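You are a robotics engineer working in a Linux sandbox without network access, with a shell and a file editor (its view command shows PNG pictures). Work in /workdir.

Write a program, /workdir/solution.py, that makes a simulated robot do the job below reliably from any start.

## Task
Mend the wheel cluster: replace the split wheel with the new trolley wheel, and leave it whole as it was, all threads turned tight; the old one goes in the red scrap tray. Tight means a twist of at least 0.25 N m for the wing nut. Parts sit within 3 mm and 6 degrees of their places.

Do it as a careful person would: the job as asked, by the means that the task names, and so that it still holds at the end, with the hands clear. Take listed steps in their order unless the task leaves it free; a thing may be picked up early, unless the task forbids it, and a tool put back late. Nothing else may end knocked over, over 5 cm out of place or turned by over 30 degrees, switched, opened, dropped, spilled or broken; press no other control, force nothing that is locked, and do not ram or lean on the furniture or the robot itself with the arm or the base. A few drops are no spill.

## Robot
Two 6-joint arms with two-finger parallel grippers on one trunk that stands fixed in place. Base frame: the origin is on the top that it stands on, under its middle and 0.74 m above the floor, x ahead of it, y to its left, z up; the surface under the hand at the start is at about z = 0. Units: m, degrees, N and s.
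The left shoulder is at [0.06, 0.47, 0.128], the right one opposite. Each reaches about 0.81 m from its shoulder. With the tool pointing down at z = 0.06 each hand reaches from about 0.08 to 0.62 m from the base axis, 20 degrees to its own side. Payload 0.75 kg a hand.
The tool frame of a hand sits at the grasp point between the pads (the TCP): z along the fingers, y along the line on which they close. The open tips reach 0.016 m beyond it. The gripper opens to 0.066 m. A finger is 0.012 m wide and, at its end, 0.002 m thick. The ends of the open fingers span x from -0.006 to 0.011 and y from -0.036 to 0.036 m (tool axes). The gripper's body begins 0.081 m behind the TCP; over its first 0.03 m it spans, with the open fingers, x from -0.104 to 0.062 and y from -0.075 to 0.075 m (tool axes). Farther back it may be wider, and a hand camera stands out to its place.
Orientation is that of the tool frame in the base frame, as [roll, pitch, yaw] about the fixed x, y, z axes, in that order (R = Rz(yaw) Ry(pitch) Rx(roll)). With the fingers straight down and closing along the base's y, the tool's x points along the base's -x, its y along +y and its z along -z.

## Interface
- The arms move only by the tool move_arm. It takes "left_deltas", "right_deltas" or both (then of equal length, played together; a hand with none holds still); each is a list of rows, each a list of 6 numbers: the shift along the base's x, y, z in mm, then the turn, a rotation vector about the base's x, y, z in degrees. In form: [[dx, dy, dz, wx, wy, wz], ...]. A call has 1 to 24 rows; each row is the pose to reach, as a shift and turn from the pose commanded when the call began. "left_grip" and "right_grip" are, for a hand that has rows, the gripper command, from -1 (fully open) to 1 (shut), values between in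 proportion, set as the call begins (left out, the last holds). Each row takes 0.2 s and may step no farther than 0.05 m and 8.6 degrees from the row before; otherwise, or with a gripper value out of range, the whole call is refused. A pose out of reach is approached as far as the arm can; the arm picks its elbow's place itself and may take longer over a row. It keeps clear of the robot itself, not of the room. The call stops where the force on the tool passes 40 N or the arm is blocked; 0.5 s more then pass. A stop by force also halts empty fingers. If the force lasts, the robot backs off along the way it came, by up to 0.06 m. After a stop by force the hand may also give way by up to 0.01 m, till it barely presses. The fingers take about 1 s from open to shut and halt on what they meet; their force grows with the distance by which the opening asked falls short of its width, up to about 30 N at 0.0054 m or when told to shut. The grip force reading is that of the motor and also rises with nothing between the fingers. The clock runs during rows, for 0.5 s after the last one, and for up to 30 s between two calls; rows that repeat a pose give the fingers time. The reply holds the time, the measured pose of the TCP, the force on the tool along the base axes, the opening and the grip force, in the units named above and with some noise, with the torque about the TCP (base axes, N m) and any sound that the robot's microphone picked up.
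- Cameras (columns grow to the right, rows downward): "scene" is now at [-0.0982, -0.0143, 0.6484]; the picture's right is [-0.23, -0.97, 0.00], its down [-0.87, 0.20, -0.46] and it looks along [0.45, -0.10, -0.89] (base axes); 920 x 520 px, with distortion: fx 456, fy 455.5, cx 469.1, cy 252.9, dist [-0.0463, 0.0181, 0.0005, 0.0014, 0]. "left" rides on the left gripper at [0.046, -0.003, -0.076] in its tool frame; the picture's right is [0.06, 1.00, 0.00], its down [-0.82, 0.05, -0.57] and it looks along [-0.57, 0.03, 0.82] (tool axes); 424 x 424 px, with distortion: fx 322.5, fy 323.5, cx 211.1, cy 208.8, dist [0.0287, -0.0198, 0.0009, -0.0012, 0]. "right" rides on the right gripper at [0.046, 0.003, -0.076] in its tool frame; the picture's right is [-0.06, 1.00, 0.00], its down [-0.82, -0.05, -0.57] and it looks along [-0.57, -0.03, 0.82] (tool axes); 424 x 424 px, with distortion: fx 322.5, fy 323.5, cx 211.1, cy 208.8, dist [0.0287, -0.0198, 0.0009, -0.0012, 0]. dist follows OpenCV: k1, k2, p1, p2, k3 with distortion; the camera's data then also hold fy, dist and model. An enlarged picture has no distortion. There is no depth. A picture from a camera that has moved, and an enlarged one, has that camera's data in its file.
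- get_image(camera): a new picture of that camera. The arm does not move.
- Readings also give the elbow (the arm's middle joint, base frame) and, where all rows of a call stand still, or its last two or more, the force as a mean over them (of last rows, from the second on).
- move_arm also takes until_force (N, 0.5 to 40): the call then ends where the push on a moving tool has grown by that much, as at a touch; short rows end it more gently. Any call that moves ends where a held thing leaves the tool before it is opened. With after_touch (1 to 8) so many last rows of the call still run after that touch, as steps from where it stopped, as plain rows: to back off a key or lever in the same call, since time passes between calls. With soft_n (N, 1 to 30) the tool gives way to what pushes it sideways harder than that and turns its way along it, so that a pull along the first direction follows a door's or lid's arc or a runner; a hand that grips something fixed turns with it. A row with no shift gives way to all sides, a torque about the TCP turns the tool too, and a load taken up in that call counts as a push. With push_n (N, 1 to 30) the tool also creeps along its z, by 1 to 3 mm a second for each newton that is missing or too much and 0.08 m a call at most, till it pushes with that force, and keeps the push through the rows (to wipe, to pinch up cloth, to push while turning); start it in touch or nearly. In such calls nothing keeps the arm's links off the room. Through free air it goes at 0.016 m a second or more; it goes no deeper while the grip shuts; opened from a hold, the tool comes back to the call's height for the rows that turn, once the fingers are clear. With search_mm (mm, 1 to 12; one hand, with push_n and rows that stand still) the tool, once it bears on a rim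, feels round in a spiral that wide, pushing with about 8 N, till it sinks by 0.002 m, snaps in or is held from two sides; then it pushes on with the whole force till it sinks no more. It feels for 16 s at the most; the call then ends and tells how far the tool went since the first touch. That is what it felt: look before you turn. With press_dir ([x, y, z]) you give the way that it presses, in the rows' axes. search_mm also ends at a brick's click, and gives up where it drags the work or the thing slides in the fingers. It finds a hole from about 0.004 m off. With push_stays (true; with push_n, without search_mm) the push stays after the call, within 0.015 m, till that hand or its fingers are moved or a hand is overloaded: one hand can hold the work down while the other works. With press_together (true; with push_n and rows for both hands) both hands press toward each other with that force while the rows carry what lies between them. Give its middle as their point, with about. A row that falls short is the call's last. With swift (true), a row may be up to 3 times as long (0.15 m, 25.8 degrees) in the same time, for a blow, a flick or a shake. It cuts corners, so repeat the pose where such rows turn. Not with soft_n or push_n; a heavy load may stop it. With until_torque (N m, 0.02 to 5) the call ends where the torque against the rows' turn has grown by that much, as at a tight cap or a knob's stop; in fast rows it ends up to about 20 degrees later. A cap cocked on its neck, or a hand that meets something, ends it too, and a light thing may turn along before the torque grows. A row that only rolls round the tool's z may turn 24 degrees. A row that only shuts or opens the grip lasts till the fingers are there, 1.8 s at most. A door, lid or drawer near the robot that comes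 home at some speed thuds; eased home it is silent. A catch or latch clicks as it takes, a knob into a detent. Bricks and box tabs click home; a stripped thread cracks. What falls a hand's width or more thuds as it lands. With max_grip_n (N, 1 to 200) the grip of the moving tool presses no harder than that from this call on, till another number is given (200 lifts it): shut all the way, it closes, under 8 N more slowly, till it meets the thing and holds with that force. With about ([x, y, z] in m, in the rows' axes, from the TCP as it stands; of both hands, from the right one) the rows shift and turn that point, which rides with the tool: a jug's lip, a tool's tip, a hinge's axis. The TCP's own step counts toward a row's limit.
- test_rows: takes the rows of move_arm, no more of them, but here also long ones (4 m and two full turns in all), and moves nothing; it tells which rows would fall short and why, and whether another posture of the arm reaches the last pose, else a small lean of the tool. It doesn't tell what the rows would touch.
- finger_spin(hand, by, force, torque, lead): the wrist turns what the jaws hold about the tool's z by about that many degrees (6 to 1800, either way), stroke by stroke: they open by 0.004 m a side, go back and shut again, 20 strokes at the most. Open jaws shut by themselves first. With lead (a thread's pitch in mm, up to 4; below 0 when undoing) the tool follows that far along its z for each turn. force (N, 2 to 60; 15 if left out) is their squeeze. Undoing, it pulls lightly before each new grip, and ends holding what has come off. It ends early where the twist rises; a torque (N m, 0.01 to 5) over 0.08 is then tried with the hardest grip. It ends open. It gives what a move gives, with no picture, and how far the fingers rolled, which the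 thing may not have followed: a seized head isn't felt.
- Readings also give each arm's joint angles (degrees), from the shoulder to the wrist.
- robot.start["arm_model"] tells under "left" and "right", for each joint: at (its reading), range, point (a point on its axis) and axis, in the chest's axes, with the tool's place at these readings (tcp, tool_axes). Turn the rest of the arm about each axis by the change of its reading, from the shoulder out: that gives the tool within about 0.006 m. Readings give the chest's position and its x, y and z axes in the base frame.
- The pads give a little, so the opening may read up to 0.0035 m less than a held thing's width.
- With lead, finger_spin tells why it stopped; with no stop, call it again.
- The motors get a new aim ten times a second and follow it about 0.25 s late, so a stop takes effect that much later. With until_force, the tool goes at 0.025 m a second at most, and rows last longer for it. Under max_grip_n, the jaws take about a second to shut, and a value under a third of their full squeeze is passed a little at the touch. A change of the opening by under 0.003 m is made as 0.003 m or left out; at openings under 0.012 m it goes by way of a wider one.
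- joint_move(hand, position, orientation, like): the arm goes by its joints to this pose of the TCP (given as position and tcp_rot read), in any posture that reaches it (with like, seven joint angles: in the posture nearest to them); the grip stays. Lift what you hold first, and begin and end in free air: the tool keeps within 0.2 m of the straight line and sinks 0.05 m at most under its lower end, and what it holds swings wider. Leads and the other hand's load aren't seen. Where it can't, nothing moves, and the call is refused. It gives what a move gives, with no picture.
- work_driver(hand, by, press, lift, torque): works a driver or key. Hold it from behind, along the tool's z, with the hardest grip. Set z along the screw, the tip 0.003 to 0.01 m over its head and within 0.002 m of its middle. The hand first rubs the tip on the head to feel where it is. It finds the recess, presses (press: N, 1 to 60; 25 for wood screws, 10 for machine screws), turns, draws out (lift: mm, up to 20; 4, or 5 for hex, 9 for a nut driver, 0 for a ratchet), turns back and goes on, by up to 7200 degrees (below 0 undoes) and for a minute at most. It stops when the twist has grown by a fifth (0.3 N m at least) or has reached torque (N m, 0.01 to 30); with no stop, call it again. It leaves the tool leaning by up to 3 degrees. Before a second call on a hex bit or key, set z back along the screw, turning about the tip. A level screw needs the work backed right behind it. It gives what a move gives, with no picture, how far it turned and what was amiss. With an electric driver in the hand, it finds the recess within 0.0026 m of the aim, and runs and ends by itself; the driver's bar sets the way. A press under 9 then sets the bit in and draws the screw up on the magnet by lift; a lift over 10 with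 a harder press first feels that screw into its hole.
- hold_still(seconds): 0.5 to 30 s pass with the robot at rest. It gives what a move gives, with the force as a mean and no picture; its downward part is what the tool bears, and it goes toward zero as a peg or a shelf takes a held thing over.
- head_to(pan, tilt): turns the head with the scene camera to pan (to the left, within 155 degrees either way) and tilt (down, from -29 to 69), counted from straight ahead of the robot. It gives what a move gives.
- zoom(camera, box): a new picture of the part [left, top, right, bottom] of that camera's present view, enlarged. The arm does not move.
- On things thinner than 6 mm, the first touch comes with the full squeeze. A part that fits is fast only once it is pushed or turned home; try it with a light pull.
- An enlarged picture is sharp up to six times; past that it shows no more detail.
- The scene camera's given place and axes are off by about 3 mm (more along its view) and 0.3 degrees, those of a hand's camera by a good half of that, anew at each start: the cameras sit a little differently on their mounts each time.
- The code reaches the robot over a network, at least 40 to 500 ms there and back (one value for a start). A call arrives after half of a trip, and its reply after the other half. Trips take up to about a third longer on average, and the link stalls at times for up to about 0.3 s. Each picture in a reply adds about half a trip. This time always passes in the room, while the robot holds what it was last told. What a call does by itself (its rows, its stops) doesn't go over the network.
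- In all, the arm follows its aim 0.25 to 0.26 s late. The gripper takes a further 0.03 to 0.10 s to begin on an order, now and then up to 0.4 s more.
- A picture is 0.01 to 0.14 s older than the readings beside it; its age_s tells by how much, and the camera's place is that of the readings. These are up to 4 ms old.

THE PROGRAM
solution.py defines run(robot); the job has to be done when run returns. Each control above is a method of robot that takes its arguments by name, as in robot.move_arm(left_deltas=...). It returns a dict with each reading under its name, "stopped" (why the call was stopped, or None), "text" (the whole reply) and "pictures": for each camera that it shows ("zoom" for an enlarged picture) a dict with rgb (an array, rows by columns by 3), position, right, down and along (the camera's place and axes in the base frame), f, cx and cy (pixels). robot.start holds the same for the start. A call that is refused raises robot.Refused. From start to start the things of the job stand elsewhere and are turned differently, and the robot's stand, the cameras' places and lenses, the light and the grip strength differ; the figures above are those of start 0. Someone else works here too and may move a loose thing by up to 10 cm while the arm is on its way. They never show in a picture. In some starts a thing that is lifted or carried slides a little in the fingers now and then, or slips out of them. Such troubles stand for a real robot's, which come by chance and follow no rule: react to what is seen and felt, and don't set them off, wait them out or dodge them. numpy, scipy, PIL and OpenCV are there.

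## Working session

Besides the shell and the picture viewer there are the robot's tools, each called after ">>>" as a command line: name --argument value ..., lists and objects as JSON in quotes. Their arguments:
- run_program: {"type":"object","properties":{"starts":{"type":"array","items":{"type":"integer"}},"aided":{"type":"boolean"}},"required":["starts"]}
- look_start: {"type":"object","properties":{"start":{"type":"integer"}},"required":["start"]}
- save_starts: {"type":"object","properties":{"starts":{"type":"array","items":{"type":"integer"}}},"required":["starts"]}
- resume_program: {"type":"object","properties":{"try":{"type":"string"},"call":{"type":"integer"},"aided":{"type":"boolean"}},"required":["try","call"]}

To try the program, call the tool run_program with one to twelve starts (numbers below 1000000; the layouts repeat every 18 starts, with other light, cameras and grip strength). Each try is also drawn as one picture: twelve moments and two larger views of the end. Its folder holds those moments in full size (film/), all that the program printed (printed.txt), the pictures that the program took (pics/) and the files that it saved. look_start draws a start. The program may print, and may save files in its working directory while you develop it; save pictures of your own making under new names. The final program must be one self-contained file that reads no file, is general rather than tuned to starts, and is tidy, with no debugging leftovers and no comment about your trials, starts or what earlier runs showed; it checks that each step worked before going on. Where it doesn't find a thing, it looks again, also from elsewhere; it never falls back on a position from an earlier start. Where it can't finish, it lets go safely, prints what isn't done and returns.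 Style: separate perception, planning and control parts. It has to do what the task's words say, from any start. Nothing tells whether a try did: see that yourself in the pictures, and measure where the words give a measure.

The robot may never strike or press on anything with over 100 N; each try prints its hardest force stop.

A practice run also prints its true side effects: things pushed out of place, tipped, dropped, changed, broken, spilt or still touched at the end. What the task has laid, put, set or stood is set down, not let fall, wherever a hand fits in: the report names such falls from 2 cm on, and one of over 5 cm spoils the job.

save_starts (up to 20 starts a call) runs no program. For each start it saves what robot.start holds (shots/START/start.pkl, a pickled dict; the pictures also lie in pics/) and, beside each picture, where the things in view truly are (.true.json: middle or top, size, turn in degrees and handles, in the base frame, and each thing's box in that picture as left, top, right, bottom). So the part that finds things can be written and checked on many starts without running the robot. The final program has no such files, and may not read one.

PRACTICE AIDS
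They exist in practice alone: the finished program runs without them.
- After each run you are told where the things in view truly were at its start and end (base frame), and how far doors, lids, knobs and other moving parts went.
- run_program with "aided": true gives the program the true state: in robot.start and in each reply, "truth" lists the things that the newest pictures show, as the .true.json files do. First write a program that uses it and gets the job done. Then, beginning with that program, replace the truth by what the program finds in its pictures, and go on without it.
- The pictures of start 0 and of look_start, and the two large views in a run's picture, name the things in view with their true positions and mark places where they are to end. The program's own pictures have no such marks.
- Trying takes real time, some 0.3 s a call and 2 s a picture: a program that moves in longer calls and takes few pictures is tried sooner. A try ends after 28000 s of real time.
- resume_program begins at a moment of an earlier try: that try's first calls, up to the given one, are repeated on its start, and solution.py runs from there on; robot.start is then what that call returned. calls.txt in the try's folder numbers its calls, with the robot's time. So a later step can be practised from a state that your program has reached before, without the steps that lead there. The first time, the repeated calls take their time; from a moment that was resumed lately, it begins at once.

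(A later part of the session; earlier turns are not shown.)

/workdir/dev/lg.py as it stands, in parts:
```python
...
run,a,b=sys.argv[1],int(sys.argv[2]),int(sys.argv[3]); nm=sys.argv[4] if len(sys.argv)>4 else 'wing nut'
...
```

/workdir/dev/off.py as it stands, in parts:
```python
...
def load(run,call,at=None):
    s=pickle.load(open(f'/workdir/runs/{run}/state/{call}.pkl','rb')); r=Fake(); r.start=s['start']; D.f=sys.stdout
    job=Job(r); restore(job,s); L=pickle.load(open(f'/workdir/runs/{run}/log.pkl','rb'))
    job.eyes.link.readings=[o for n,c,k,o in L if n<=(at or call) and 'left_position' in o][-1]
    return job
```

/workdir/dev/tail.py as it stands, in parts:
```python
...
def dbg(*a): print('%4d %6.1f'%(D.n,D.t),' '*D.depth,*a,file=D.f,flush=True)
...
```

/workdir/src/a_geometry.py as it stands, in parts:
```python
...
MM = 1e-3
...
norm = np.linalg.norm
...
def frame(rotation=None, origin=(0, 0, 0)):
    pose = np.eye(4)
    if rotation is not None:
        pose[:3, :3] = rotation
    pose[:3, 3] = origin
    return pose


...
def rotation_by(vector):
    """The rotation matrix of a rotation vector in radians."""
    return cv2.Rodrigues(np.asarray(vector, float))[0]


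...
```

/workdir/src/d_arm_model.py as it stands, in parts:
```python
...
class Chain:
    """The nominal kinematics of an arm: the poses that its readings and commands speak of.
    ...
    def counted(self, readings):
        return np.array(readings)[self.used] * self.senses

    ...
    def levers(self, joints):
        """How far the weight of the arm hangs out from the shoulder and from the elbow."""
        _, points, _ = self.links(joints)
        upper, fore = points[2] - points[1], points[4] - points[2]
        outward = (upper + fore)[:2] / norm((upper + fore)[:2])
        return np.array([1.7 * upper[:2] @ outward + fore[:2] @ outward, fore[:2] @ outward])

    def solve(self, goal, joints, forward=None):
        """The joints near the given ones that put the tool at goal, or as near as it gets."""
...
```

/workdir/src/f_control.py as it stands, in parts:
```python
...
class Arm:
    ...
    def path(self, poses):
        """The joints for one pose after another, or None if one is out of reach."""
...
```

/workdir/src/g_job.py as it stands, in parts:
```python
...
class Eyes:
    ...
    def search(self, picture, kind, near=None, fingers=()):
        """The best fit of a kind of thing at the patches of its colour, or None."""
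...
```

```bash
cd /workdir; sed -n '488,560p' runs/020_start10/dbg.txt | cut -c1-200
```

```text
 571 1315.8  screw_down wing nut 2
 573 1324.0   travel left (271.0 118.9 84.8 h-149.3 l0.0) 0.1 -> (271.3 118.7 118.4 h-149.5 l0.2)
 574 1324.0   cluster 0.96 322 [-0.4 -0.1  0.1] [-0.0, 0.05, -0.06]
 574 1324.0   locate 0.91 59 (271.3 119.1 65.9 h29.5 l0.2)
 574 1324.0   track left wing nut 2 -> (271.0 118.9 66.8 h29.5 l0.0)truth-est [ 0.   0.4 -0.8] yaw -60.0 tilt 0
 575 1326.8   settle (271.0 118.9 109.8 h-150.5 l0.0) 0.0 -> [-0.   0.  -1.1]
 576 1329.3   settle (271.0 118.9 84.8 h-150.5 l0.0) -> [-0.   0.4  0.4]
 577 1330.8   shut  -> 34.2
 578 1333.5   turn left wing nut 2 -93.1 -> False j6 -93.4 M 0.07 open 34.2 z 83.3 F [ 0.7  0.2 -2.5] truth-est [ 0.   0.4 -0.2] yaw 120.0 tilt 0
 580 1338.8   shut  -> 34.2
 581 1339.9   turn left wing nut 2 71.2 -> False j6 70.6 M 0.02 open 34.2 z 83.2 F [-2.7  4.5 -0.8] truth-est [ 0.   0.4 -0.1] yaw 104.0 tilt 0
 582 1341.0   turn left wing nut 2 55.6 -> False j6 55.3 M 0.04 open 34.2 z 83.1 F [ 0.1  5.3 -0.1] truth-est [ 0.   0.4 -0.1] yaw 88.0 tilt 0
 583 1342.1   turn left wing nut 2 40.3 -> False j6 39.9 M 0.10 open 34.2 z 83.1 F [0.7 0.6 2.6] truth-est [ 0.   0.4 -0. ] yaw 73.0 tilt 0
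 584 1343.4   turn left wing nut 2 26.5 -> False j6 26.3 M 0.04 open 34.2 z 83.0 F [-1.7  5.2 -0.8] truth-est [0.  0.4 0. ] yaw 59.0 tilt 0
 585 1344.5   turn left wing nut 2 11.9 -> False j6 11.6 M 0.06 open 34.2 z 83.0 F [-0.5  1.9 -0.8] truth-est [0.  0.4 0.1] yaw 45.0 tilt 0
 586 1345.5   turn left wing nut 2 -3.1 -> False j6 -3.6 M 0.07 open 34.2 z 82.9 F [-0.6  0.5  0.2] truth-est [ 0.   0.4 -0.9] yaw 29.0 tilt 0
 587 1346.6   turn left wing nut 2 -17.9 -> False j6 -18.6 M 0.00 open 34.2 z 82.8 F [-3.7  6.3 -0.5] truth-est [ 0.   0.4 -0.8] yaw 15.0 tilt 0
 588 1347.6   turn left wing nut 2 -33.6 -> False j6 -34.1 M 0.05 open 34.2 z 82.8 F [-3.8  8.2 -3.4] truth-est [ 0.   0.4 -0.8] yaw -1.0 tilt 0
 589 1348.9   turn left wing nut 2 -49.1 -> False j6 -49.8 M 0.07 open 34.2 z 82.9 F [-0.5  2.4  0.7] truth-est [ 0.   0.4 -0.7] yaw -16.0 tilt 0
 590 1350.1   turn left wing nut 2 -64.1 -> False j6 -64.8 M 0.04 open 34.2 z 82.8 F [ 0.   2.8 -1. ] truth-est [ 0.   0.4 -0.7] yaw -32.0 tilt 0
 591 1351.2   turn left wing nut 2 -79.7 -> False j6 -79.8 M 0.06 open 34.2 z 82.8 F [ 0.2  1.3 -0.7] truth-est [ 0.   0.4 -0.6] yaw -47.0 tilt 0
 592 1352.3   turn left wing nut 2 -93.1 -> False j6 -93.4 M 0.08 open 34.2 z 82.7 F [ 0.5  0.  -1.4] truth-est [ 0.   0.4 -0.6] yaw -60.0 tilt 0
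 593 1356.2   STOP move_arm stopped in row 13 (left hand): the force on the tool passed its limit at 53 N (the readings are from after the stop); the commanded pose is now the measured one ['stops so 
 594 1357.9   TEXT move_arm None ['stops so far: 1, the hardest at 53 N']
 595 1359.6   TEXT move_arm None ['stops so far: 1, the hardest at 53 N']
 595 1359.6   !! shut  Trouble the fingers shut to 0 mm
 595 1359.6  == tighten wing nut 2
 595 1359.6  screw_down wing nut 2
 596 1361.0   TEXT move_arm None ['stops so far: 1, the hardest at 53 N']
 597 1362.2   TEXT joint_move None ['stops so far: 1, the hardest at 53 N']
 597 1362.2   back_off  -> (237.6 117.2 98.6 h-171.6 l6.0)
 598 1365.2   TEXT move_arm None ['stops so far: 1, the hardest at 53 N']
 598 1365.2   travel left (271.0 118.9 83.6 h-150.0 l0.0) 0.1 -> (271.1 119.2 115.6 h-150.2 l0.1)
 599 1365.2   cluster 0.90 284 [ 0.4 -0.2  0.3] [0.25, 0.18, 0.23]
 599 1365.2   locate 0.88 56 (271.1 119.5 64.6 h29.9 l0.2)
 599 1365.2   track left wing nut 2 -> (270.8 119.3 65.6 h29.9 l0.0)truth-est [ 0.2  0.  -0.6] yaw -60.0 tilt 0
 600 1368.0   TEXT move_arm None ['stops so far: 1, the hardest at 53 N']
 600 1368.0   settle (270.8 119.3 108.6 h-150.1 l0.0) 0.0 -> [ 0.7 -0.2 -0.1]
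 601 1370.4   TEXT move_arm None ['stops so far: 1, the hardest at 53 N']
 602 1372.2   TEXT move_arm None ['stops so far: 1, the hardest at 53 N']
 603 1373.8   TEXT move_arm None ['stops so far: 1, the hardest at 53 N']
 604 1375.5   TEXT move_arm None ['stops so far: 1, the hardest at 53 N']
 605 1377.2   TEXT move_arm None ['stops so far: 1, the hardest at 53 N']
 606 1378.9   TEXT move_arm None ['stops so far: 1, the hardest at 53 N']
 606 1378.9   settle (270.8 119.3 83.6 h-150.1 l0.0) -> [ 1.3 -0.1  0.3]
 607 1380.3   TEXT move_arm None ['stops so far: 1, the hardest at 53 N']
 607 1380.3   shut  -> 34.6
 608 1381.4   TEXT move_arm None ['stops so far: 1, the hardest at 53 N']
 608 1381.4   turn left wing nut 2 72.7 -> False j6 72.5 M 0.08 open 34.6 z 83.3 F [ 0.7 -0.3 -0.1] truth-est [ 0.2  0.  -0.5] yaw -75.0 tilt 0
 609 1382.5   TEXT move_arm None ['stops so far: 1, the hardest at 53 N']
 609 1382.5   turn left wing nut 2 58.5 -> False j6 58.5 M 0.11 open 34.6 z 83.2 F [ 2.3 -3.2  0.5] truth-est [ 0.2  0.  -0.5] yaw -89.0 tilt 0
 610 1383.5   TEXT move_arm None ['stops so far: 1, the hardest at 53 N']
 610 1383.5   turn left wing nut 2 45.5 -> False j6 46.0 M 0.23 open 34.6 z 83.2 F [1.  1.1 1. ] truth-est [ 0.2  0.  -0.4] yaw -101.0 tilt 0
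 611 1384.6   TEXT move_arm None ['stops so far: 1, the hardest at 53 N']
 611 1384.6   turn left wing nut 2 37.0 -> False j6 37.8 M 0.35 open 34.6 z 83.2 F [-1.2  2.4 -1.2] truth-est [ 0.2  0.  -0.4] yaw -109.0 tilt 0
 612 1385.7   TEXT move_arm None ['stops so far: 1, the hardest at 53 N']
 612 1385.7   turn left wing nut 2 32.8 -> False j6 33.3 M 0.41 open 34.6 z 83.1 F [ 1.9 -5.4  2.8] truth-est [ 0.2  0.  -0.4] yaw -114.0 tilt 0
 613 1386.7   TEXT move_arm None ['stops so far: 1, the hardest at 53 N']
 613 1386.7   turn left wing nut 2 30.3 -> False j6 31.5 M 0.44 open 34.6 z 83.1 F [-2.   1.4 -1.1] truth-est [ 0.2  0.  -0.4] yaw -116.0 tilt 0
 614 1387.8   TEXT move_arm None ['stops so far: 1, the hardest at 53 N']
 614 1387.8   turn left wing nut 2 28.5 -> False j6 29.5 M 0.49 open 34.6 z 83.1 F [ 1.1 -3.8  0. ] truth-est [ 0.2  0.  -0.4] yaw -117.0 tilt 0
 615 1388.8   TEXT move_arm None ['stops so far: 1, the hardest at 53 N']
 615 1388.8   turn left wing nut 2 26.5 -> False j6 28.0 M 0.57 open 34.6 z 83.1 F [-1.9  3.5  0.4] truth-est [ 0.2  0.  -0.4] yaw -119.0 tilt 0
 616 1390.1   TEXT move_arm None ['stops so far: 1, the hardest at 53 N']
 617 1392.7   TEXT move_arm None ['stops so far: 1, the hardest at 53 N']
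 617 1392.7   travel left (269.4 119.8 83.2 h148.4 l0.3) 0.1 -> (268.5 120.7 115.4 h148.4 l0.6)
 618 1392.7   cluster 0.99 328 [-0.3  0.1  0.1] [-0.17, 0.04, -0.12]
 618 1392.7   locate 0.97 61 (271.1 119.3 64.5 h-28.8 l0.4)
 618 1392.7   track left wing nut 2 -> (270.8 119.4 65.4 h-29.0 l0.0)truth-est [ 0.2 -0.2 -0.4] yaw -119.0 tilt 0
 618 1392.7  == tighten wing nut 3
 618 1392.7  pick left wing nut 3
 619 1400.4   TEXT move_arm None ['stops so far: 1, the hardest at 53 N']
 620 1405.5   TEXT move_arm None ['stops so far: 1, the hardest at 53 N']
```

```bash
cd /workdir; cat dev/lg.py; python3 dev/lg.py 020_start10 589 598 | cut -c1-260; python3 - <<'E'
import pickle
L=pickle.load(open('/workdir/runs/020_start10/log.pkl','rb'))
for n,name,k,o in L:
    if n in (579,593,594): print(n,name,{a:(b if 'delta' not in a else [b[0],b[-1],len(b)]) for a,b in k.items()}); print(o['text'][:900])
E
```

```text
import pickle,sys,numpy as np
np.set_printoptions(precision=1,suppress=True,linewidth=200)
run,a,b=sys.argv[1],int(sys.argv[2]),int(sys.argv[3]); nm=sys.argv[4] if len(sys.argv)>4 else 'wing nut'
L=pickle.load(open(f'/workdir/runs/{run}/log.pkl','rb'))
for n,c,k,o in L:
    if not a<=n<=b or 'left_position' not in o: continue
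    h='right' if 'right_deltas' in k or k.get('hand')=='right' else 'left'
    p=np.array(o[h+'_position'])
    t=[t for t in o.get('truth',[]) if t['name']==nm]
    t=min(t,key=lambda t:np.linalg.norm(np.array(t['centre'])-p)) if t else None
    d=k.get(h+'_deltas',[[0]*6])
    print(n,'%.1f'%o['time'],c[:5],len(d),np.array(d[-1]),'g',round(k.get(h+'_grip',9),2),p*1000,'F',o[h+'_contact_force'],'Mz',o[h+'_moment'][2],'op %.1f'%(o[h+'_opening']*1000),t and (np.array(t['centre'])*1000,t['yaw'],t['tilt']),o.get('stopped') or '')
589 1348.9 move_ 1 [  0.    0.   -0.1   0.4  -0.  -15.6] g 9 [272.4 119.8  81.1] F [-0.5, 2.4, 0.7] Mz 0.07 op 34.2 (array([270., 117.,  75.]), -16.0, 0) 
590 1350.1 move_ 1 [  0.    0.   -0.    0.4  -0.  -15. ] g 9 [272.5 119.8  81. ] F [0.0, 2.8, -1.0] Mz 0.04 op 34.2 (array([270., 117.,  75.]), -32.0, 0) 
591 1351.2 move_ 1 [  0.    0.   -0.1   0.4  -0.  -15.5] g 9 [272.6 119.7  81. ] F [0.2, 1.3, -0.7] Mz 0.06 op 34.2 (array([270., 117.,  75.]), -47.0, 0) 
592 1352.3 move_ 1 [  0.    0.   -0.    0.3  -0.  -13.5] g 9 [272.7 119.6  80.9] F [0.5, 0.0, -1.4] Mz 0.08 op 34.2 (array([270., 117.,  75.]), -60.0, 0) 
593 1356.2 move_ 13 [  0.    0.    0.   -4.3   0.4 180.7] g -0.52 [238.2 119.6  79.6] F [-0.5, 0.4, 0.1] Mz -0.04 op 47.9 (array([270., 117.,  75.]), -60.0, 0) stopped in row 13 (left hand): the force on the tool passed its limit at 53 N (the readings are from
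594 1357.9 move_ 1 [0. 0. 0. 0. 0. 0.] g 1.0 [238.3 119.   79.7] F [-3.1, 5.9, -2.4] Mz -0.01 op 0.0 (array([270., 117.,  75.]), -60.0, 0) 
595 1359.6 move_ 1 [0. 0. 0. 0. 0. 0.] g -0.52 [237.9 119.5  79.9] F [-3.1, 4.5, 1.8] Mz -0.02 op 49.6 (array([270., 117.,  75.]), -60.0, 0) 
596 1361.0 move_ 3 [ 0.  0. 30.  0. -0. -0.] g 9 [238.7 118.6  96.1] F [-1.2, -1.2, -5.2] Mz 0.06 op 50.2 (array([270., 117.,  75.]), -60.0, 0) 
597 1362.2 joint 1 [0 0 0 0 0 0] g 9 [238.6 117.8  96.8] F [2.0, -2.7, 1.6] Mz -0.01 op 50.2 (array([270., 117.,  75.]), -60.0, 0) 
598 1365.2 move_ 10 [33.   1.  18.7 -3.1 -5.5 21.9] g -0.52 [271.9 119.6 113.8] F [0.2, 1.0, -2.0] Mz -0.03 op 50.2 (array([270., 117.,  75.]), -60.0, 0) 
579 move_arm {'left_grip': -0.5151515151515151, 'left_deltas': [[0.0, 0.0, 0.0, -0.0, 0.0, 0.0], [0.0, 0.0, 0.0, -4.309863253440018, 0.38972913791765734, 180.64001355222098], 13]}
time: 1337.3
left_position: [0.272, 0.1186, 0.0815]
left_tcp_rot: [179.4, 1.1, -154.1]
left_contact_force: [3.4, -5.7, 1.2]
left_moment: [0.13, 0.13, 0.02]
left_opening: 0.0502
left_gripper_force: 0.1
left_joint angles: [59.5, 15.5, 0.0, 98.1, -1.2, 66.9, 85.8]
left_elbow: [0.1299, 0.3518, 0.4011]
right_position: [0.2697, -0.457, 0.2891]
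right_tcp_rot: [176.6, 0.6, -179.5]
right_contact_force: [-0.3, -0.1, 0.8]
right_moment: [-0.02, -0.01, 0.03]
right_opening: 0.0659
right_gripper_force: 0.0
right_joint angles: [0.4, -27.3, 0.0, 104.5, 3.5, 102.3, 0.6]
right_elbow: [-0.0251, -0.4709, 0.4222]
left joints allow a turn about the tool's z of: [260.0, -80.0]
chest position: [0.0, 0.0001, 0.128]
chest axes: [[1.0, 0.0, 0.0], [0.0, 1.0, 0.0], [0.0, 0.0, 1.0]]
head pan, tilt: [0.1, 62.1]
593 move_arm {'left_grip': -0.5151515151515151, 'left_deltas': [[0.0, 0.0, 0.0, -0.0, 0.0, 0.0], [0.0, 0.0, 0.0, -4.31055084025233, 0.3897913145114483, 180.6688324923568], 13]}
time: 1356.2
left_position: [0.2382, 0.1196, 0.0796]
left_tcp_rot: [176.1, -3.0, -174.6]
left_contact_force: [-0.5, 0.4, 0.1]
left_moment: [0.05, -0.05, -0.04]
left_opening: 0.0479
left_gripper_force: 0.1
left_joint angles: [62.4, 15.2, 0.0, 99.1, 1.4, 70.5, 67.1]
left_elbow: [0.1231, 0.349, 0.4018]
right_position: [0.2697, -0.457, 0.2891]
right_tcp_rot: [176.6, 0.6, -179.5]
right_contact_force: [0.3, -0.1, 0.3]
right_moment: [0.02, 0.02, 0.0]
right_opening: 0.0659
right_gripper_force: 0.0
right_joint angles: [0.4, -27.3, 0.0, 104.5, 3.5, 102.3, 0.6]
right_elbow: [-0.0251, -0.4709, 0.4222]
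left joints allow a turn about the tool's z of: [240.0, -100.0]
chest position: [0.0, 0.0001, 0.128]
chest axes: [[1.0, -0.0001, 0.0], [0.0001, 1.0, 0.0], [0.0, 0.0, 1.0]]
head pan, tilt: [0.1, 62.1]
stops so far: 1, the hardest at 53 N
stopped in row 13 (left hand): the force on the tool passed its li
594 move_arm {'left_grip': 1.0, 'left_deltas': [[0.0, 0.0, 0.0, 3.748841476857995e-13, 6.389630220577662e-16, 1.8673928810468243e-16], [0.0, 0.0, 0.0, 3.748841476857995e-13, 6.389630220577662e-16, 1.8673928810468243e-16], 1]}
time: 1357.9
left_position: [0.2383, 0.119, 0.0797]
left_tcp_rot: [176.3, -3.0, -174.5]
left_contact_force: [-3.1, 5.9, -2.4]
left_mean force: [-3.0, 5.75, -1.5]
left_moment: [-0.15, -0.1, -0.01]
left_opening: 0.0
left_gripper_force: 23.1
left_joint angles: [62.3, 15.2, 0.0, 99.0, 1.5, 70.3, 67.1]
left_elbow: [0.1231, 0.349, 0.4018]
right_position: [0.2697, -0.457, 0.2891]
right_tcp_rot: [176.6, 0.6, -179.5]
right_contact_force: [-0.3, 0.1, -0.8]
right_mean force: [0.11, 0.03, 0.15]
right_moment: [-0.01, -0.02, -0.03]
right_opening: 0.0659
right_gripper_force: 0.0
right_joint angles: [0.4, -27.3, 0.0, 104.5, 3.5, 102.3, 0.6]
right_elbow: [-0.0251, -0.4709, 0.4222]
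left joints allow a turn about the tool's z of: [240.0, -100.0]
chest position: [0.0, 0.0001, 0.128]
chest axes: [[1.0, 0.0, 0.0], [0.0, 1.0, 0.0], [0.0, 0.0, 1.0]]
head pan, tilt: [0.1, 62.1]
stops so far: 1, the hardest at 53
```

```bash
cd /workdir; python3 - <<'E'
import re,glob,numpy as np
rows=[]
for f in glob.glob('runs/0[12]*/dbg.txt'):
    if int(f[5:8])<14: continue
    mode=None; nz=None
    L=open(f).read().split('\n')
    for i,l in enumerate(L):
        if ' screw_down ' in l: mode='s'
        if ' unscrew ' in l or ' pick ' in l: mode=None
        m=re.search(r'track \w+ wing nut \d -> \(([-\d.]+) ([-\d.]+) ([-\d.]+) .*truth-est \[ *([-\d.]+) +([-\d.]+) +([-\d.]+)',l)
        if m: nz=float(m[3])+float(m[6]); first=True
        m=re.search(r'settle \(([-\d.]+) ([-\d.]+) ([-\d.]+) .*-> \[ *([-\d.]+) +([-\d.]+) +([-\d.]+)',l)
        if m: tz=float(m[3])-float(m[6])
        m=re.search(r'shut +-> ([\d.]+)',l)
        if m and mode=='s' and first:
            first=False; rows.append((tz-nz,float(m[1]),nz))
r=np.array(rows); print(len(r))
for a in np.arange(16,23,0.5):
    k=(r[:,0]>=a)&(r[:,0]<a+.5)
    if k.any(): print(a,k.sum(),np.round(np.percentile(r[k,1],[0,25,50,75,100]),1))
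E
grep -h -E "turn .* M 0\.[4-9]" runs/020_start*/dbg.txt | awk '{print $14,$16,$18}' | sort -k3 -n | tr '\n' ';' | cut -c1-1500
```

```text
100
17.0 2 [34.4 34.4 34.4 34.4 34.4]
17.5 8 [34.5 34.6 34.7 34.8 35.1]
18.0 10 [34.2 34.4 34.6 34.7 35.2]
18.5 8 [34.6 34.7 35.  35.  35.1]
19.0 11 [34.3 34.8 34.9 35.1 35.2]
19.5 14 [33.8 34.9 35.  35.9 36.4]
20.0 22 [35.  35.4 36.  36.3 36.4]
20.5 17 [35.1 35.9 36.3 36.4 36.4]
21.0 8 [35.6 36.1 36.3 36.3 36.4]
0.43 34.7 82.8;0.50 34.7 82.8;0.55 34.9 82.8;0.56 34.7 82.8;0.58 34.9 82.8;0.43 34.7 82.9;0.44 34.9 82.9;0.46 34.9 82.9;0.47 34.9 82.9;0.49 34.9 82.9;0.55 34.9 82.9;0.43 34.8 83.0;0.47 34.3 83.0;0.47 34.6 83.0;0.48 34.8 83.0;0.49 34.7 83.0;0.50 34.7 83.0;0.52 34.7 83.0;0.53 34.7 83.0;0.55 34.3 83.0;0.55 34.8 83.0;0.40 34.3 83.1;0.40 34.6 83.1;0.41 34.6 83.1;0.41 34.7 83.1;0.41 34.7 83.1;0.44 34.6 83.1;0.48 34.6 83.1;0.49 34.6 83.1;0.50 34.7 83.1;0.52 34.6 83.1;0.52 34.6 83.1;0.54 34.6 83.1;0.57 34.6 83.1;0.46 34.6 83.2;0.45 34.9 83.4;0.49 34.7 83.4;0.50 34.9 83.4;0.51 34.7 83.4;0.54 34.9 83.4;0.54 34.7 83.5;0.40 34.7 83.6;0.40 34.9 83.6;0.43 34.7 83.6;0.43 34.7 83.6;0.46 34.7 83.6;0.49 34.7 83.6;0.53 34.7 83.6;0.53 34.9 83.6;0.56 34.9 83.6;0.57 34.9 83.6;0.59 35.0 83.6;0.41 35.0 83.7;0.41 35.0 83.7;0.43 34.7 83.7;0.48 34.9 83.7;0.48 35.0 83.7;0.50 35.1 83.7;0.48 34.9 83.8;0.52 34.9 83.8;0.48 35.1 83.9;
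```

```bash
cd /workdir; cat > dev/st.py <<'E'
import pickle,sys,numpy as np
np.set_printoptions(precision=2,suppress=True,linewidth=200)
sys.path.insert(0,'/workdir/dev')
run,a,b=sys.argv[1],int(sys.argv[2]),int(sys.argv[3])
import glob
G={}; exec(''.join(open(f).read() for f in sorted(glob.glob('/workdir/src/*.py'))),G)
S=pickle.load(open(sorted(glob.glob(f'/workdir/runs/{run}/state/*.pkl'))[0],'rb'))['start']
from scipy.spatial.transform import Rotation
L=pickle.load(open(f'/workdir/runs/{run}/log.pkl','rb'))
ch={h:G['Chain'](S,h) for h in('left','right')}
for n,c,k,o in L:
    if not a<=n<=b or 'left_position' not in o: continue
    h='right' if 'right_deltas' in k or k.get('hand')=='right' else 'left'
    P=G['frame'](Rotation.from_euler('xyz',o[h+'_tcp_rot'],degrees=True).as_matrix(),o[h+'_position'])
    j=ch[h].solve(P,ch[h].counted(o[h+'_joint angles']))
    d=np.array(k.get(h+'_deltas',[[0]*6]))
    print(n,len(d),P[:3,3]*1000,j,'lead',d[-2,:3] if len(d)>1 else '','end',d[-1,:3],'F',o[h+'_contact_force'])
E
sed -n '298,312p' runs/020_start4/dbg.txt | cut -c1-170; python3 dev/st.py 020_start4 361 370; sed -n '150,163p' runs/020_start8/dbg.txt | cut -c1-170; python3 dev/st.py 020_start8 187 196;  python3 dev/st.py 020_start4 656 665
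```

```text
 360  841.4  == put the star plate back
 360  841.4  pick left star plate
 361  848.4   travel left (200.4 283.1 22.9 h-105.4 l0.0) 0.0 -> (201.1 282.3 61.1 h-105.8 l0.4)
 362  848.4   locate 0.97 241 (200.6 280.6 0.8 h14.3 l0.6)
 362  848.4   track left star plate -> (200.6 280.6 0.8 h14.3 l0.0)truth-est [-0.3 -0.6 -0.3] yaw -76.0 tilt 0
 363  851.6   settle (201.4 283.5 48.8 h-105.7 l0.0) 0.0 -> [ 0.4 -0.5  1.1]
 369  862.5   !! settle (201.4 283.5 23.8 h-105.7 l0.0) Trouble the left hand stays 3 mm off its goal
 369  862.5  == put the star plate back
 369  862.5  pick left star plate
 371  871.0   travel left (202.7 278.4 23.8 h134.3 l0.0) 0.0 -> (201.6 279.8 58.5 h134.2 l0.5)
 372  871.0   locate 0.97 250 (200.9 280.8 0.6 h14.3 l0.5)
 372  871.0   track left star plate -> (200.9 280.8 0.6 h14.3 l0.0)truth-est [-0.6 -0.8 -0.1] yaw -76.0 tilt 0
 373  874.2   settle (203.0 278.7 48.6 h134.3 l0.0) 0.0 -> [ 0.2 -0.3  0.9]
 375  878.4   settle (203.0 278.7 23.6 h134.3 l0.0) -> [ 0.3 -0.  -0.4]
 376  879.8   shut  -> 24.8
361 17 [194.6 274.7  60. ] [ 55.02 -14.03 139.49   0.62  52.28 126.83] lead [ 17.11 216.12 -53.38] end [ 17.45 214.01 -55.81] F [0.6, -1.9, 1.4]
363 6 [194.6 276.3  46.5] [ 54.69 -11.89 140.65   0.82  49.64 126.33] lead [ -0.8    4.08 -18.32] end [  1.03   0.26 -12.03] F [0.0, -0.9, -2.4]
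364 7 [194.5 275.8  22.2] [ 54.71  -7.87 142.74   1.02  43.48 126.14] lead [ -2.89   2.67 -30.39] end [  0.3   -0.85 -24.42] F [-0.3, -2.6, -1.4]
365 4 [195.3 274.8  23.8] [ 54.9   -8.41 142.92   0.67  43.01 126.6 ] lead [-0.85  0.54  2.61] end [ 0.24 -0.05  0.26] F [-0.1, -2.3, 1.0]
366 4 [195.1 276.2  22.5] [ 54.83  -7.99 142.79   0.52  43.42 126.72] lead [ 1.08 -0.17 -2.8 ] end [-0.14  0.44 -0.56] F [-1.4, 2.6, -1.5]
367 4 [195.5 275.3  22.4] [ 54.77  -8.   142.85   0.71  43.04 126.44] lead [ 0.93 -1.56  3.71] end [ 0.11 -0.13  0.1 ] F [-1.8, 1.2, -1.0]
368 4 [196.6 273.6  24.3] [ 54.97  -8.04 142.37   0.39  43.45 126.96] lead [ 1.43 -3.2   4.31] end [-0.29  0.44 -0.03] F [0.6, -1.7, 1.8]
369 4 [195.9 275.7  22.8] [ 54.66  -8.01 142.74   0.67  43.3  126.55] lead [-1.61  3.55 -2.34] end [-0.51  1.25 -0.82] F [1.5, -0.9, 1.3]
370 24 [195.1 272.4  57.1] [ 55.37 -12.53 138.72   0.44  52.59   7.35] lead [ 0.93 -5.7  34.42] end [ 0.93 -5.7  34.42] F [-2.4, 4.3, 0.2]
 184  381.0  == take off wing nut 3
 184  381.0  unscrew wing nut 3
 186  388.9   travel left (267.6 12.7 85.0 h-180.0 l0.0) 0.1 -> (267.4 12.5 118.3 h-179.9 l0.4)
 187  388.9   cluster 0.96 361 [-0.   0.1  0.9] [-0.3, 0.1, 0.07]
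 187  388.9   locate 0.94 59 (267.7 12.5 64.5 h-0.1 l0.2)
 187  388.9   track left wing nut 3 -> (267.5 12.5 65.0 h-0.1 l0.0)truth-est [0.1 0.2 0. ] yaw -90.0 tilt 0
 189  392.4   settle (267.5 12.5 110.0 h179.9 l0.0) 0.0 -> [-0.3  0.1 -0.5]
 195  401.5   !! settle (267.5 12.5 85.0 h179.9 l0.0) Trouble the left hand stays 3 mm off its goal
 195  401.5  == take off wing nut 3
 195  401.5  unscrew wing nut 3
 196  403.8   travel left (267.5 12.5 85.0 h179.9 l0.0) 0.1 -> (267.8 13.6 116.1 h-179.9 l0.2)
 197  403.8   cluster 0.97 376 [-0.1  0.1  0.3] [0.04, -0.03, -0.07]
 197  403.8   locate 0.92 60 (267.6 12.5 64.7 h0.1 l0.2)
 197  403.8   track left wing nut 3 -> (267.5 12.5 65.0 h0.0 l0.0)truth-est [0.1 0.2 0. ] yaw -90.0 tilt 0
188 5 [263.    3.1 111.9] [66.26 29.87 69.16  0.72 77.58 67.23] lead [  1.11   1.96 -18.25] end [ 0.32  0.46 -6.03] F [0.7, -3.5, 0.6]
189 4 [263.6   4.3 111.5] [66.13 29.87 69.24  0.74 77.73 67.11] lead [0.64 4.13 0.79] end [ 0.14  0.66 -0.46] F [1.4, -4.6, 0.6]
190 8 [263.2   4.8  85.4] [66.13 30.94 72.51  0.8  73.52 67.14] lead [ -1.95   0.63 -37.66] end [  0.08  -0.7  -25.24] F [-0.3, 0.7, -1.8]
191 4 [264.2   4.   86.7] [66.14 30.9  72.33  0.6  73.43 67.2 ] lead [-0.5  -2.47  4.42] end [ 0.   -0.23  0.32] F [2.9, -6.0, 1.2]
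192 4 [261.5   4.6  85.3] [66.39 30.95 72.51  0.62 73.65 67.34] lead [-3.71  2.4  -9.56] end [-0.41 -0.02 -0.17] F [2.7, -5.0, 1.0]
193 4 [264.2   2.8  87.3] [66.15 30.9  72.22  0.72 73.26 67.07] lead [ 3.25 -2.4   5.55] end [ 0.86 -0.12  0.32] F [3.1, -7.1, 0.5]
194 4 [262.3   6.3  83.3] [66.2  30.88 73.    0.69 73.35 67.14] lead [-2.86  3.09 -9.18] end [-0.57  0.7  -0.51] F [2.0, -6.1, 0.2]
195 4 [263.3   4.7  85.6] [66.2  30.9  72.53  0.61 73.45 67.15] lead [ 0.55 -1.09 -6.06] end [ 0.44 -0.94  1.6 ] F [2.8, -7.2, 1.1]
196 8 [263.6   5.6 117.1] [66.12 29.63 68.55  0.61 78.93 67.33] lead [-0.11  0.4  31.98] end [-0.31  0.95 31.09] F [-1.3, 3.2, -1.7]
656 6 [267.    7.1 100.2] [ 65.54  32.2   67.46   0.98  80.06 -91.08] lead [  3.06   0.87 -22.31] end [  2.08  -0.72 -11.89] F [0.2, -2.0, 1.0]
657 4 [265.7   7.1  97.5] [ 65.55  32.65  67.21   1.27  80.46 -91.11] lead [-1.87 -0.79 -9.15] end [-0.71  0.18 -1.23] F [0.3, 1.3, -0.2]
659 4 [264.8   7.6  97.6] [ 65.7   32.62  67.25   1.07  80.65 -90.93] lead [-1.14 -0.61 -7.74] end [-0.21  0.19  0.14] F [-3.5, 6.7, -3.5]
660 4 [265.6   7.4  98.7] [ 65.59  32.69  66.91   1.17  80.91 -91.05] lead [ 1.45  0.01 -7.77] end [ 0.31 -0.05  0.08] F [2.0, -3.0, 0.1]
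661 4 [265.1   8.   98.3] [ 65.58  32.69  66.98   1.27  81.04 -91.09] lead [ -1.05   0.92 -11.37] end [-0.08  0.03 -0.47] F [-2.6, 6.9, -2.6]
662 4 [265.    7.3  98.4] [ 65.62  32.74  66.87   1.27  81.   -91.04] lead [-0.79 -0.24 -9.59] end [ 0.13 -0.28 -0.26] F [-4.1, 8.3, -2.9]
663 4 [265.9   7.2  98.7] [ 65.61  32.76  66.79   1.07  80.97 -91.12] lead [ 0.34  0.45 -0.45] end [ 0.33 -0.16  0.  ] F [-4.3, 9.8, -3.2]
664 4 [265.8   6.9  99. ] [ 65.63  32.72  66.79   1.07  80.9  -91.09] lead [-0.79  0.47  1.35] end [-0.2   0.15 -0.55] F [1.1, -2.8, 0.0]
665 9 [265.2   7.6  89.5] [ 65.63  33.29  67.66   1.17  79.96 -91.05] lead [ -0.66   1.42 -18.83] end [-0.18  0.11 -7.54] F [-1.1, 4.0, -2.3]
```

```bash
cd /workdir; sed -n '305,362p' runs/020_start8/dbg.txt | cut -c1-190; python3 dev/lg.py 020_start8 376 381 "star plate" | cut -c1-220
```

```text
 367  767.9   track left new wheel -> (178.0 64.7 33.2 h-78.4 l0.0)truth-est [-0.5 -0.  -0.2] yaw -102.0 tilt 0
 367  767.9  == put the star plate back
 367  767.9  pick left star plate
 368  774.1   travel left (241.0 273.5 22.8 h-104.7 l0.0) 0.0 -> (241.7 273.1 60.4 h-105.2 l0.2)
 369  774.1   locate 1.00 263 (240.2 270.7 -0.0 h15.1 l0.7)
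 369  774.1   track left star plate -> (240.2 270.7 -0.0 h15.1 l0.0)truth-est [ 0.8 -1.1  0.5] yaw -75.0 tilt 0
 370  776.5   settle (241.0 273.6 48.0 h-104.9 l0.0) 0.0 -> [-0.1 -0.2  1.5]
 374  782.8   settle (241.0 273.6 23.0 h-104.9 l0.0) -> [ 0.4 -0.1  0.1]
 375  784.0   shut  -> 24.5
 376  787.1   slide (240.5 273.7 35.0 h-105.0 l0.1)  -> True [0.9 0.1 1.4] F [ 2.5 -3.5 -1.9]
 377  787.1  locate 0.99 239 (238.7 271.6 9.5 h15.0 l1.2)
 377  787.1  track_held left -> hold (2.3 0.3 24.1 h-120.1 l0.8) (238.7 271.6 9.5 h15.0 l1.2)truth-est [ 0.2 -0.9  1. ] yaw -75.0 tilt 0
 378  789.9  STOP move_arm stopped in row 6 (left hand): the held thing left the tool; the commanded pose is now the measured one 
 378  789.9  !! travel left (239.0 66.8 86.0 h-120.1 l0.8) Trouble stopped in row 6 (left hand): the held thing left the tool; the commanded pose is now the measured one
 379  791.3  find star plate
 381  793.3   back_off  -> (237.5 247.5 123.5 h-106.8 l1.1)
 382  797.9   travel left (270.0 460.0 290.0 h180.0 l0.0) -> (271.1 459.2 289.1 h179.8 l0.5)
 385  798.9   locate 1.00 158 (237.2 271.6 -0.9 h10.6 l0.2)
 385  798.9   examine star plate
 386  808.7    travel left (276.5 339.6 133.1 h60.0 l0.0) -> (275.0 339.9 133.1 h59.9 l0.2)
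 388  812.7    travel left (181.6 327.1 133.1 h135.0 l0.0) -> (180.7 327.9 133.3 h135.2 l0.1)
 390  816.7    travel left (169.1 232.3 133.1 h-150.0 l0.0) -> (168.0 232.3 132.4 h-150.2 l0.1)
 391  816.7    locate 0.99 448 (236.8 272.4 0.4 h-109.4 l0.5)
 391  816.7    locate 0.99 448 (236.8 272.4 0.4 h10.6 l0.5)
 391  816.7   -> (236.8 272.4 0.4 h-109.4 l0.0)truth-est [-19.3 -17.9   0.1] yaw -79.0 tilt 0
 391  816.7  == put the star plate back
 391  816.7  pick left star plate
 392  828.4   travel left (237.8 275.2 23.4 h-109.4 l0.0) 0.0 -> (238.5 274.0 60.6 h-109.4 l0.1)
 393  828.4   locate 1.00 266 (236.4 272.2 -0.0 h-109.4 l0.7)
 393  828.4   track left star plate -> (236.4 272.2 -0.0 h-109.4 l0.0)truth-est [-18.8 -17.7   0.5] yaw -79.0 tilt 0
 396  833.7   settle (237.4 275.1 48.0 h-109.4 l0.0) 0.0 -> [ 0.3 -0.7 -0.4]
 401  841.5   settle (237.4 275.1 23.0 h-109.4 l0.0) -> [-0.1  0.2 -0.1]
 402  842.7   shut  -> 24.5
 403  845.5   slide (237.1 274.4 35.1 h-109.8 l0.1)  -> True [0.5 0.1 1.8] F [-1.6  0.2 -3.8]
 404  845.5  locate 0.98 238 (235.7 272.8 9.0 h-109.6 l1.0)
 404  845.5  track_held left -> hold (1.7 0.3 24.2 h-0.2 l0.7) (235.7 272.8 9.0 h-109.6 l1.0)truth-est [-19.2 -18.1   1.3] yaw -79.0 tilt 0
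 406  856.3  travel left (235.6 64.8 86.2 h-0.2 l0.7) -> (235.2 65.7 113.6 h-0.3 l0.9)
 407  856.3  cluster 0.93 107 [-0.4 -0.3 -0.2] [-0.17, 0.46, 0.01]
 407  856.3  locate 0.95 213 (237.6 65.6 90.3 h-0.0 l0.9)
 407  856.3  track_held left -> hold (2.3 0.3 23.5 h-0.3 l0.6) (237.6 65.6 90.3 h-0.0 l0.9)truth-est [ 22.1 -13.   -0.6] yaw 30.0 tilt 1
 407  856.3  put left (237.6 64.7 62.0 h0.0 l0.0) (235.1 64.7 85.5 h-0.3 l0.6)
 411  862.6   settle (235.1 64.7 103.5 h-0.3 l0.6) 0.0 -> [-0.5 -0.   0.9]
 412  862.6   cluster 0.93 114 [ 0.   0.2 -0.2] [-0.01, 0.04, -0.06]
 412  862.6   locate 0.96 213 (237.9 64.6 79.3 h0.1 l0.1)
 412  862.6   track_held left -> hold (2.3 0.3 23.5 h-0.3 l0.6) (237.9 64.6 79.3 h0.1 l0.1)truth-est [ 22.6 -12.9  -0.8] yaw 30.0 tilt 0
 418  871.3   settle (235.1 64.7 103.5 h-0.3 l0.6) 0.0 -> [ 0.2  0.  -0.5]
 420  876.1   slide (235.1 64.7 85.5 h-0.3 l0.6)  0.0 -> True [-0.3  0.2 -0.9] F [ 1.2 -3.6 -1.3]
 422  879.6   travel left (235.7 64.6 86.5 h-0.3 l0.4) 0.0 -> (236.6 64.0 114.1 h-0.4 l0.5)
 423  879.6   cluster 0.94 339 [0. 0. 0.] [-0.03, -0.07, -0.0]
 423  879.6   locate 0.99 267 (238.3 64.5 62.8 h-0.0 l0.0)
 423  879.6   track left star plate -> (238.3 64.5 62.8 h-0.0 l0.0)truth-est [ 22.3 -12.9  -0.3] yaw 30.0 tilt 0
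 423  879.6  == tighten wing nut 1
 423  879.6  pick left wing nut 1
 424  885.8   travel left (87.8 159.6 19.0 h-0.0 l0.0) 0.1 -> (88.1 160.0 60.1 h0.2 l0.3)
 425  885.8   locate 0.98 59 (89.3 159.4 -1.2 h-0.1 l0.6)
 425  885.8   track left wing nut 1 -> (89.3 159.4 -1.2 h-0.1 l0.0)truth-est [1.2 0.2 1.2] yaw -90.0 tilt 0
 429  892.3   settle (87.3 159.5 43.8 h-0.1 l0.0) 0.0 -> [-0.2 -0.7  1. ]
 435  901.6   settle (87.3 159.5 18.8 h-0.1 l0.0) -> [-0.2  0.  -0.1]
376 787.1 move_ 12 [-0.5  0.2 11.9  0.1  0.  -0.1] g 9 [238.7 265.8  33.9] F [2.5, -3.5, -1.9] Mz 0.01 op 24.5 (array([227., 267.,  21.]), -75.0, 0) 
378 789.9 move_ 19 [  -6.9 -207.2   87.6   -1.4   -0.2  -15.2] g 9 [236.3 238.7 102.2] F [-0.4, 0.8, -0.2] Mz 0.02 op 0.0 (array([225., 269.,  11.]), -79.0, 0) stopped in row 6 (left hand): the held thing left the tool; 
379 791.3 move_ 1 [ 0.  0.  0. -0.  0. -0.] g -0.52 [236.2 238.7 102.2] F [0.6, -0.7, 0.2] Mz 0.01 op 50.5 (array([225., 269.,  11.]), -79.0, 0) 
380 792.5 move_ 3 [ 0.  0. 30. -0.  0. -0.] g 9 [235.4 239.5 122.8] F [0.1, 0.1, -6.3] Mz 0.03 op 50.5 (array([225., 269.,  11.]), -79.0, 0) 
381 793.3 joint 1 [0 0 0 0 0 0] g 9 [235.2 239.7 123.5] F [-1.7, 2.7, -2.0] Mz -0.02 op 50.5 (array([225., 269.,  11.]), -79.0, 0) 
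```

```bash
cd /workdir; grep -n -A32 "== put the split" runs/020_start16/dbg.txt | cut -c1-170 | tail -24; python3 - <<'E'
import pickle,numpy as np
L=pickle.load(open('/workdir/runs/020_start16/log.pkl','rb'))
last=None
for n,c,k,o in L:
    t=[t for t in o.get('truth',[]) if t['name']=='scrap tray']
    if t and t[0]['centre']!=last: last=t[0]['centre']; print(n,c,last)
E
```

```text
246- 278  653.6  pick right split wheel
247- 279  658.3   travel right (181.7 67.8 55.0 h-0.0 l0.0) 0.1 -> (182.3 68.0 110.9 h0.0 l0.5)
248- 280  658.3   cluster 0.92 295 [-0.8 -0.8 -1.2] [-0.19, 0.07, 0.05]
249- 280  658.3   locate 0.90 184 (184.5 67.8 33.2 h-178.9 l0.9)
250- 280  658.3   track right split wheel -> (184.6 67.8 33.0 h-178.4 l0.0)truth-est [ 0.1 -0.  -0. ] yaw -90.0 tilt 0
251- 285  668.1   settle (181.6 67.8 80.0 h-0.0 l0.0) 0.0 -> [-0.3 -0.  -0.6]
252- 289  675.2   settle (181.6 67.8 55.0 h-0.0 l0.0) -> [-0.1  0.3 -0.6]
253- 290  676.9   shut  -> 58.9
254- 296  689.8   slide (181.3 67.8 103.9 h-0.0 l0.1)  -> True [0.1 0.2 1.9] F [ -0.9 -10.3  -4.2]
255- 297  689.8  cluster 1.00 81 [ 0.3 -0.6 -1. ] [0.13, -0.15, -0.11]
256- 297  689.8  locate 0.88 247 (184.2 68.1 80.6 h-178.2 l0.7)
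257- 297  689.8  track_held right -> hold (3.0 -0.0 22.7 h178.3 l0.7) (184.2 68.1 80.6 h-178.2 l0.7)truth-est [ 0.4 -0.3  0.4] yaw -90.0 tilt 0
258- 298  696.2  travel right (131.7 -180.9 26.6 h0.1 l0.7) -> (130.9 -180.9 65.8 h0.1 l0.8)
259- 299  696.2  locate 0.84 235 (134.1 -181.0 43.2 h-177.6 l0.1)
260- 299  696.2  track_held right -> hold (2.9 -0.1 22.6 h177.7 l0.9) (134.1 -181.0 43.2 h-177.6 l0.1)truth-est [-1.2 -0.3 -5.2] yaw -90.0 tilt 1
261- 300  696.2  locate 1.00 106 (136.7 -180.8 7.1 h82.6 l0.2)
262- 300  696.2  track right scrap tray -> (136.7 -180.8 7.1 h82.6 l0.0)truth-est [-2.8 -0.4 -7.1] yaw -98.0 tilt 0
263- 300  696.2  put right (135.0 -181.1 4.0 h82.4 l0.0) (131.8 -180.9 26.6 h0.1 l0.9)
264- 303  705.2   slide (131.8 -180.9 26.6 h0.1 l0.9) -> True [-0.8 -2.2 -4.7] F [-0.3 -0.4 18.2]
265- 305  710.0   travel right (132.6 -178.5 31.3 h0.2 l0.7) 0.1 -> (132.6 -178.4 65.9 h0.2 l0.7)
266- 306  710.0   locate 0.95 230 (136.1 -178.4 9.2 h-179.0 l0.2)
267- 306  710.0   track right split wheel -> (136.1 -178.4 9.2 h-179.0 l0.0)truth-est [-1.2  0.2 -5.2] yaw -90.0 tilt 0
268- 306  710.0  find scrap tray
269- 308  718.5   travel right (270.0 -460.0 290.0 h180.0 l0.0) -> (271.8 -459.6 285.7 h179.9 l1.0)
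1 joint_move [0.129, -0.184, 0.015]
303 move_arm [0.131, -0.177, 0.015]
```

```bash
cd /workdir; cat > dev/pred.py <<'E'
import pickle,sys,glob,numpy as np
np.set_printoptions(precision=3,suppress=True,linewidth=200)
G={}; exec(''.join(open(f).read() for f in sorted(glob.glob('/workdir/src/*.py'))),G); globals().update(G)
out=[]
for run in sorted(glob.glob('/workdir/runs/020_*')+glob.glob('/workdir/runs/017_*')):
    S=pickle.load(open(sorted(glob.glob(f'{run}/state/*.pkl'))[0],'rb'))['start']
    L=pickle.load(open(f'{run}/log.pkl','rb'))
    for h in('left','right'):
        ch=Chain(S,h); aim=None; q=None; seq=[]
        for n,c,k,o in L:
            if h+'_position' not in o: continue
            P=frame(Rotation.from_euler('xyz',o[h+'_tcp_rot'],degrees=True).as_matrix(),o[h+'_position'])
            if c=='joint_move' and k['hand']==h: aim=frame(Rotation.from_euler('xyz',k['orientation'],degrees=True).as_matrix(),k['position'])
            if h+'_deltas' not in k or aim is None: continue
            j=ch.solve(P,ch.counted(o[h+'_joint angles']))
            d=np.array(k[h+'_deltas'])
            f=lambda r: frame(rotation_by(np.radians(r[3:]))@aim[:3,:3],aim[:3,3]+r[:3]*MM)
            if o['stopped']: aim=None; continue
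            if len(d)>=4 and q is not None and np.allclose(d[-2],d[-3],atol=1e-6) and norm(o[h+'_contact_force'])<12:
                cl,chold=ch.solve(f(d[-2]),j),ch.solve(f(d[-1]),j)
                sag=np.zeros(6); sag[1:3]=np.array([2.7,.58])*ch.levers(j)
                seq.append((np.sign(cl-chold),cl-j+sag,j-q,o[h+'_opening'],len(d)))
            aim=f(d[-1]); q=j
        out.append(seq)
pickle.dump(out,open('/tmp/pred.pkl','wb'))
E
python3 dev/pred.py; cat > dev/pred2.py <<'E'
import pickle,numpy as np
np.set_printoptions(precision=3,suppress=True,linewidth=200)
out=pickle.load(open('/tmp/pred.pkl','rb'))
F0=np.array([0.14, 1.12, 0.45, 0.1, 0.11, 0.2])
def ev(gb,gf,gbl,gfl):
    E=[[[],[]] for _ in range(6)]
    for seq in out:
        b=np.zeros(6); f=F0.copy()
        for s,o,dq,op,n in seq:
            mv=(s*dq>0.04); e=b+s*f-o
            for i in range(6):
                if mv[i] and n<=9: E[i][int(n==4)].append(e[i])
            use=mv|(s*e>0)   # stuck: only informative if we would have pushed more
            e=np.clip(e,-.6,.6)*mv
            a,c=(gb,gf) if n<=9 else (gbl,gfl)
            b-=a*e; f-=c*s*e
    return np.array([[np.mean(np.abs(x)) for x in r] for r in E]).T
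print(len(out),sum(map(len,out)))
for g in [(.5,.15,.5,.15),(.35,.35,.5,.15),(.25,.25,.5,.15),(.25,.25,.25,.25),(.35,.15,.35,.15),(.2,.1,.3,.1),(.2,.2,.3,.05),(.1,.1,.3,.05),(.3,.3,.3,.05),(.3,.3,.0,.0),(.2,.2,.0,.0)]: print(g,*ev(*g))
for seq in out[::2]:
  r=[]
  for i in range(6):
    for sh in (0,1):
      up=[o[i] for s,o,dq,op,n in seq if s[i]>0 and dq[i]>.04 and (n==4)==sh]; dn=[o[i] for s,o,dq,op,n in seq if s[i]<0 and dq[i]<-.04 and (n==4)==sh]
      r.append((np.median(up)-np.median(dn))/2)
  print(np.array(r).round(2))
E
python3 dev/pred2.py
```

```text
20 3059
(0.5, 0.15, 0.5, 0.15) [0.085 0.193 0.195 0.089 0.174 0.146] [0.082 0.193 0.165 0.083 0.152 0.14 ]
(0.35, 0.35, 0.5, 0.15) [0.088 0.197 0.197 0.09  0.175 0.151] [0.087 0.19  0.17  0.089 0.155 0.146]
(0.25, 0.25, 0.5, 0.15) [0.085 0.192 0.19  0.087 0.167 0.143] [0.083 0.186 0.163 0.085 0.146 0.139]
(0.25, 0.25, 0.25, 0.25) [0.084 0.19  0.189 0.086 0.166 0.141] [0.081 0.185 0.162 0.084 0.144 0.137]
(0.35, 0.15, 0.35, 0.15) [0.082 0.19  0.189 0.086 0.167 0.14 ] [0.08  0.188 0.16  0.082 0.145 0.135]
(0.2, 0.1, 0.3, 0.1) [0.081 0.189 0.182 0.083 0.161 0.135] [0.078 0.188 0.16  0.081 0.139 0.132]
(0.2, 0.2, 0.3, 0.05) [0.081 0.192 0.185 0.083 0.162 0.137] [0.08  0.187 0.161 0.083 0.142 0.135]
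(0.1, 0.1, 0.3, 0.05) [0.082 0.191 0.179 0.082 0.159 0.134] [0.079 0.19  0.164 0.083 0.141 0.134]
(0.3, 0.3, 0.3, 0.05) [0.084 0.196 0.193 0.087 0.169 0.145] [0.084 0.189 0.164 0.086 0.15  0.141]
(0.3, 0.3, 0.0, 0.0) [0.086 0.203 0.195 0.089 0.17  0.147] [0.083 0.197 0.166 0.087 0.15  0.14 ]
(0.2, 0.2, 0.0, 0.0) [0.083 0.198 0.187 0.086 0.162 0.139] [0.078 0.196 0.163 0.084 0.142 0.134]
[0.1  0.12 0.96 1.02 0.48 0.39 0.03 0.04 0.22 0.11 0.14 0.11]
[ 0.08  0.1   1.11  1.13  0.43  0.31 -0.    0.03  0.21  0.1   0.09  0.08]
[ 0.11   nan  1.21  1.26  0.35  0.39 -0.01 -0.02  0.18  0.41  0.08  0.02]
[0.07 0.1  1.05 1.14 0.51 0.33 0.01 0.06 0.33 0.17 0.08 0.02]
[0.11 0.15 1.01 1.01 0.44 0.43 0.03 0.07 0.19 0.13 0.13 0.06]
[0.13 0.17 0.98 0.98 0.4  0.39 0.02 0.03 0.19 0.11 0.15 0.1 ]
[0.08 0.11 0.99 1.01 0.32 0.26 0.03 0.05 0.15 0.09 0.12 0.07]
[0.11 0.13 1.03 1.06 0.46 0.39 0.02 0.02 0.19 0.11 0.06 0.07]
[0.11 0.1  1.08 1.12 0.48 0.37 0.04 0.05 0.19 0.08 0.11 0.11]
[0.08 0.11 1.05 1.07 0.45 0.35 0.01 0.02 0.22 0.14 0.1  0.06]
numpy/_core/fromnumeric.py:3860: RuntimeWarning: Mean of empty slice.
  return _methods._mean(a, axis=axis, dtype=dtype,
numpy/_core/_methods.py:144: RuntimeWarning: invalid value encountered in scalar divide
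  ret = ret.dtype.type(ret / rcount)
```

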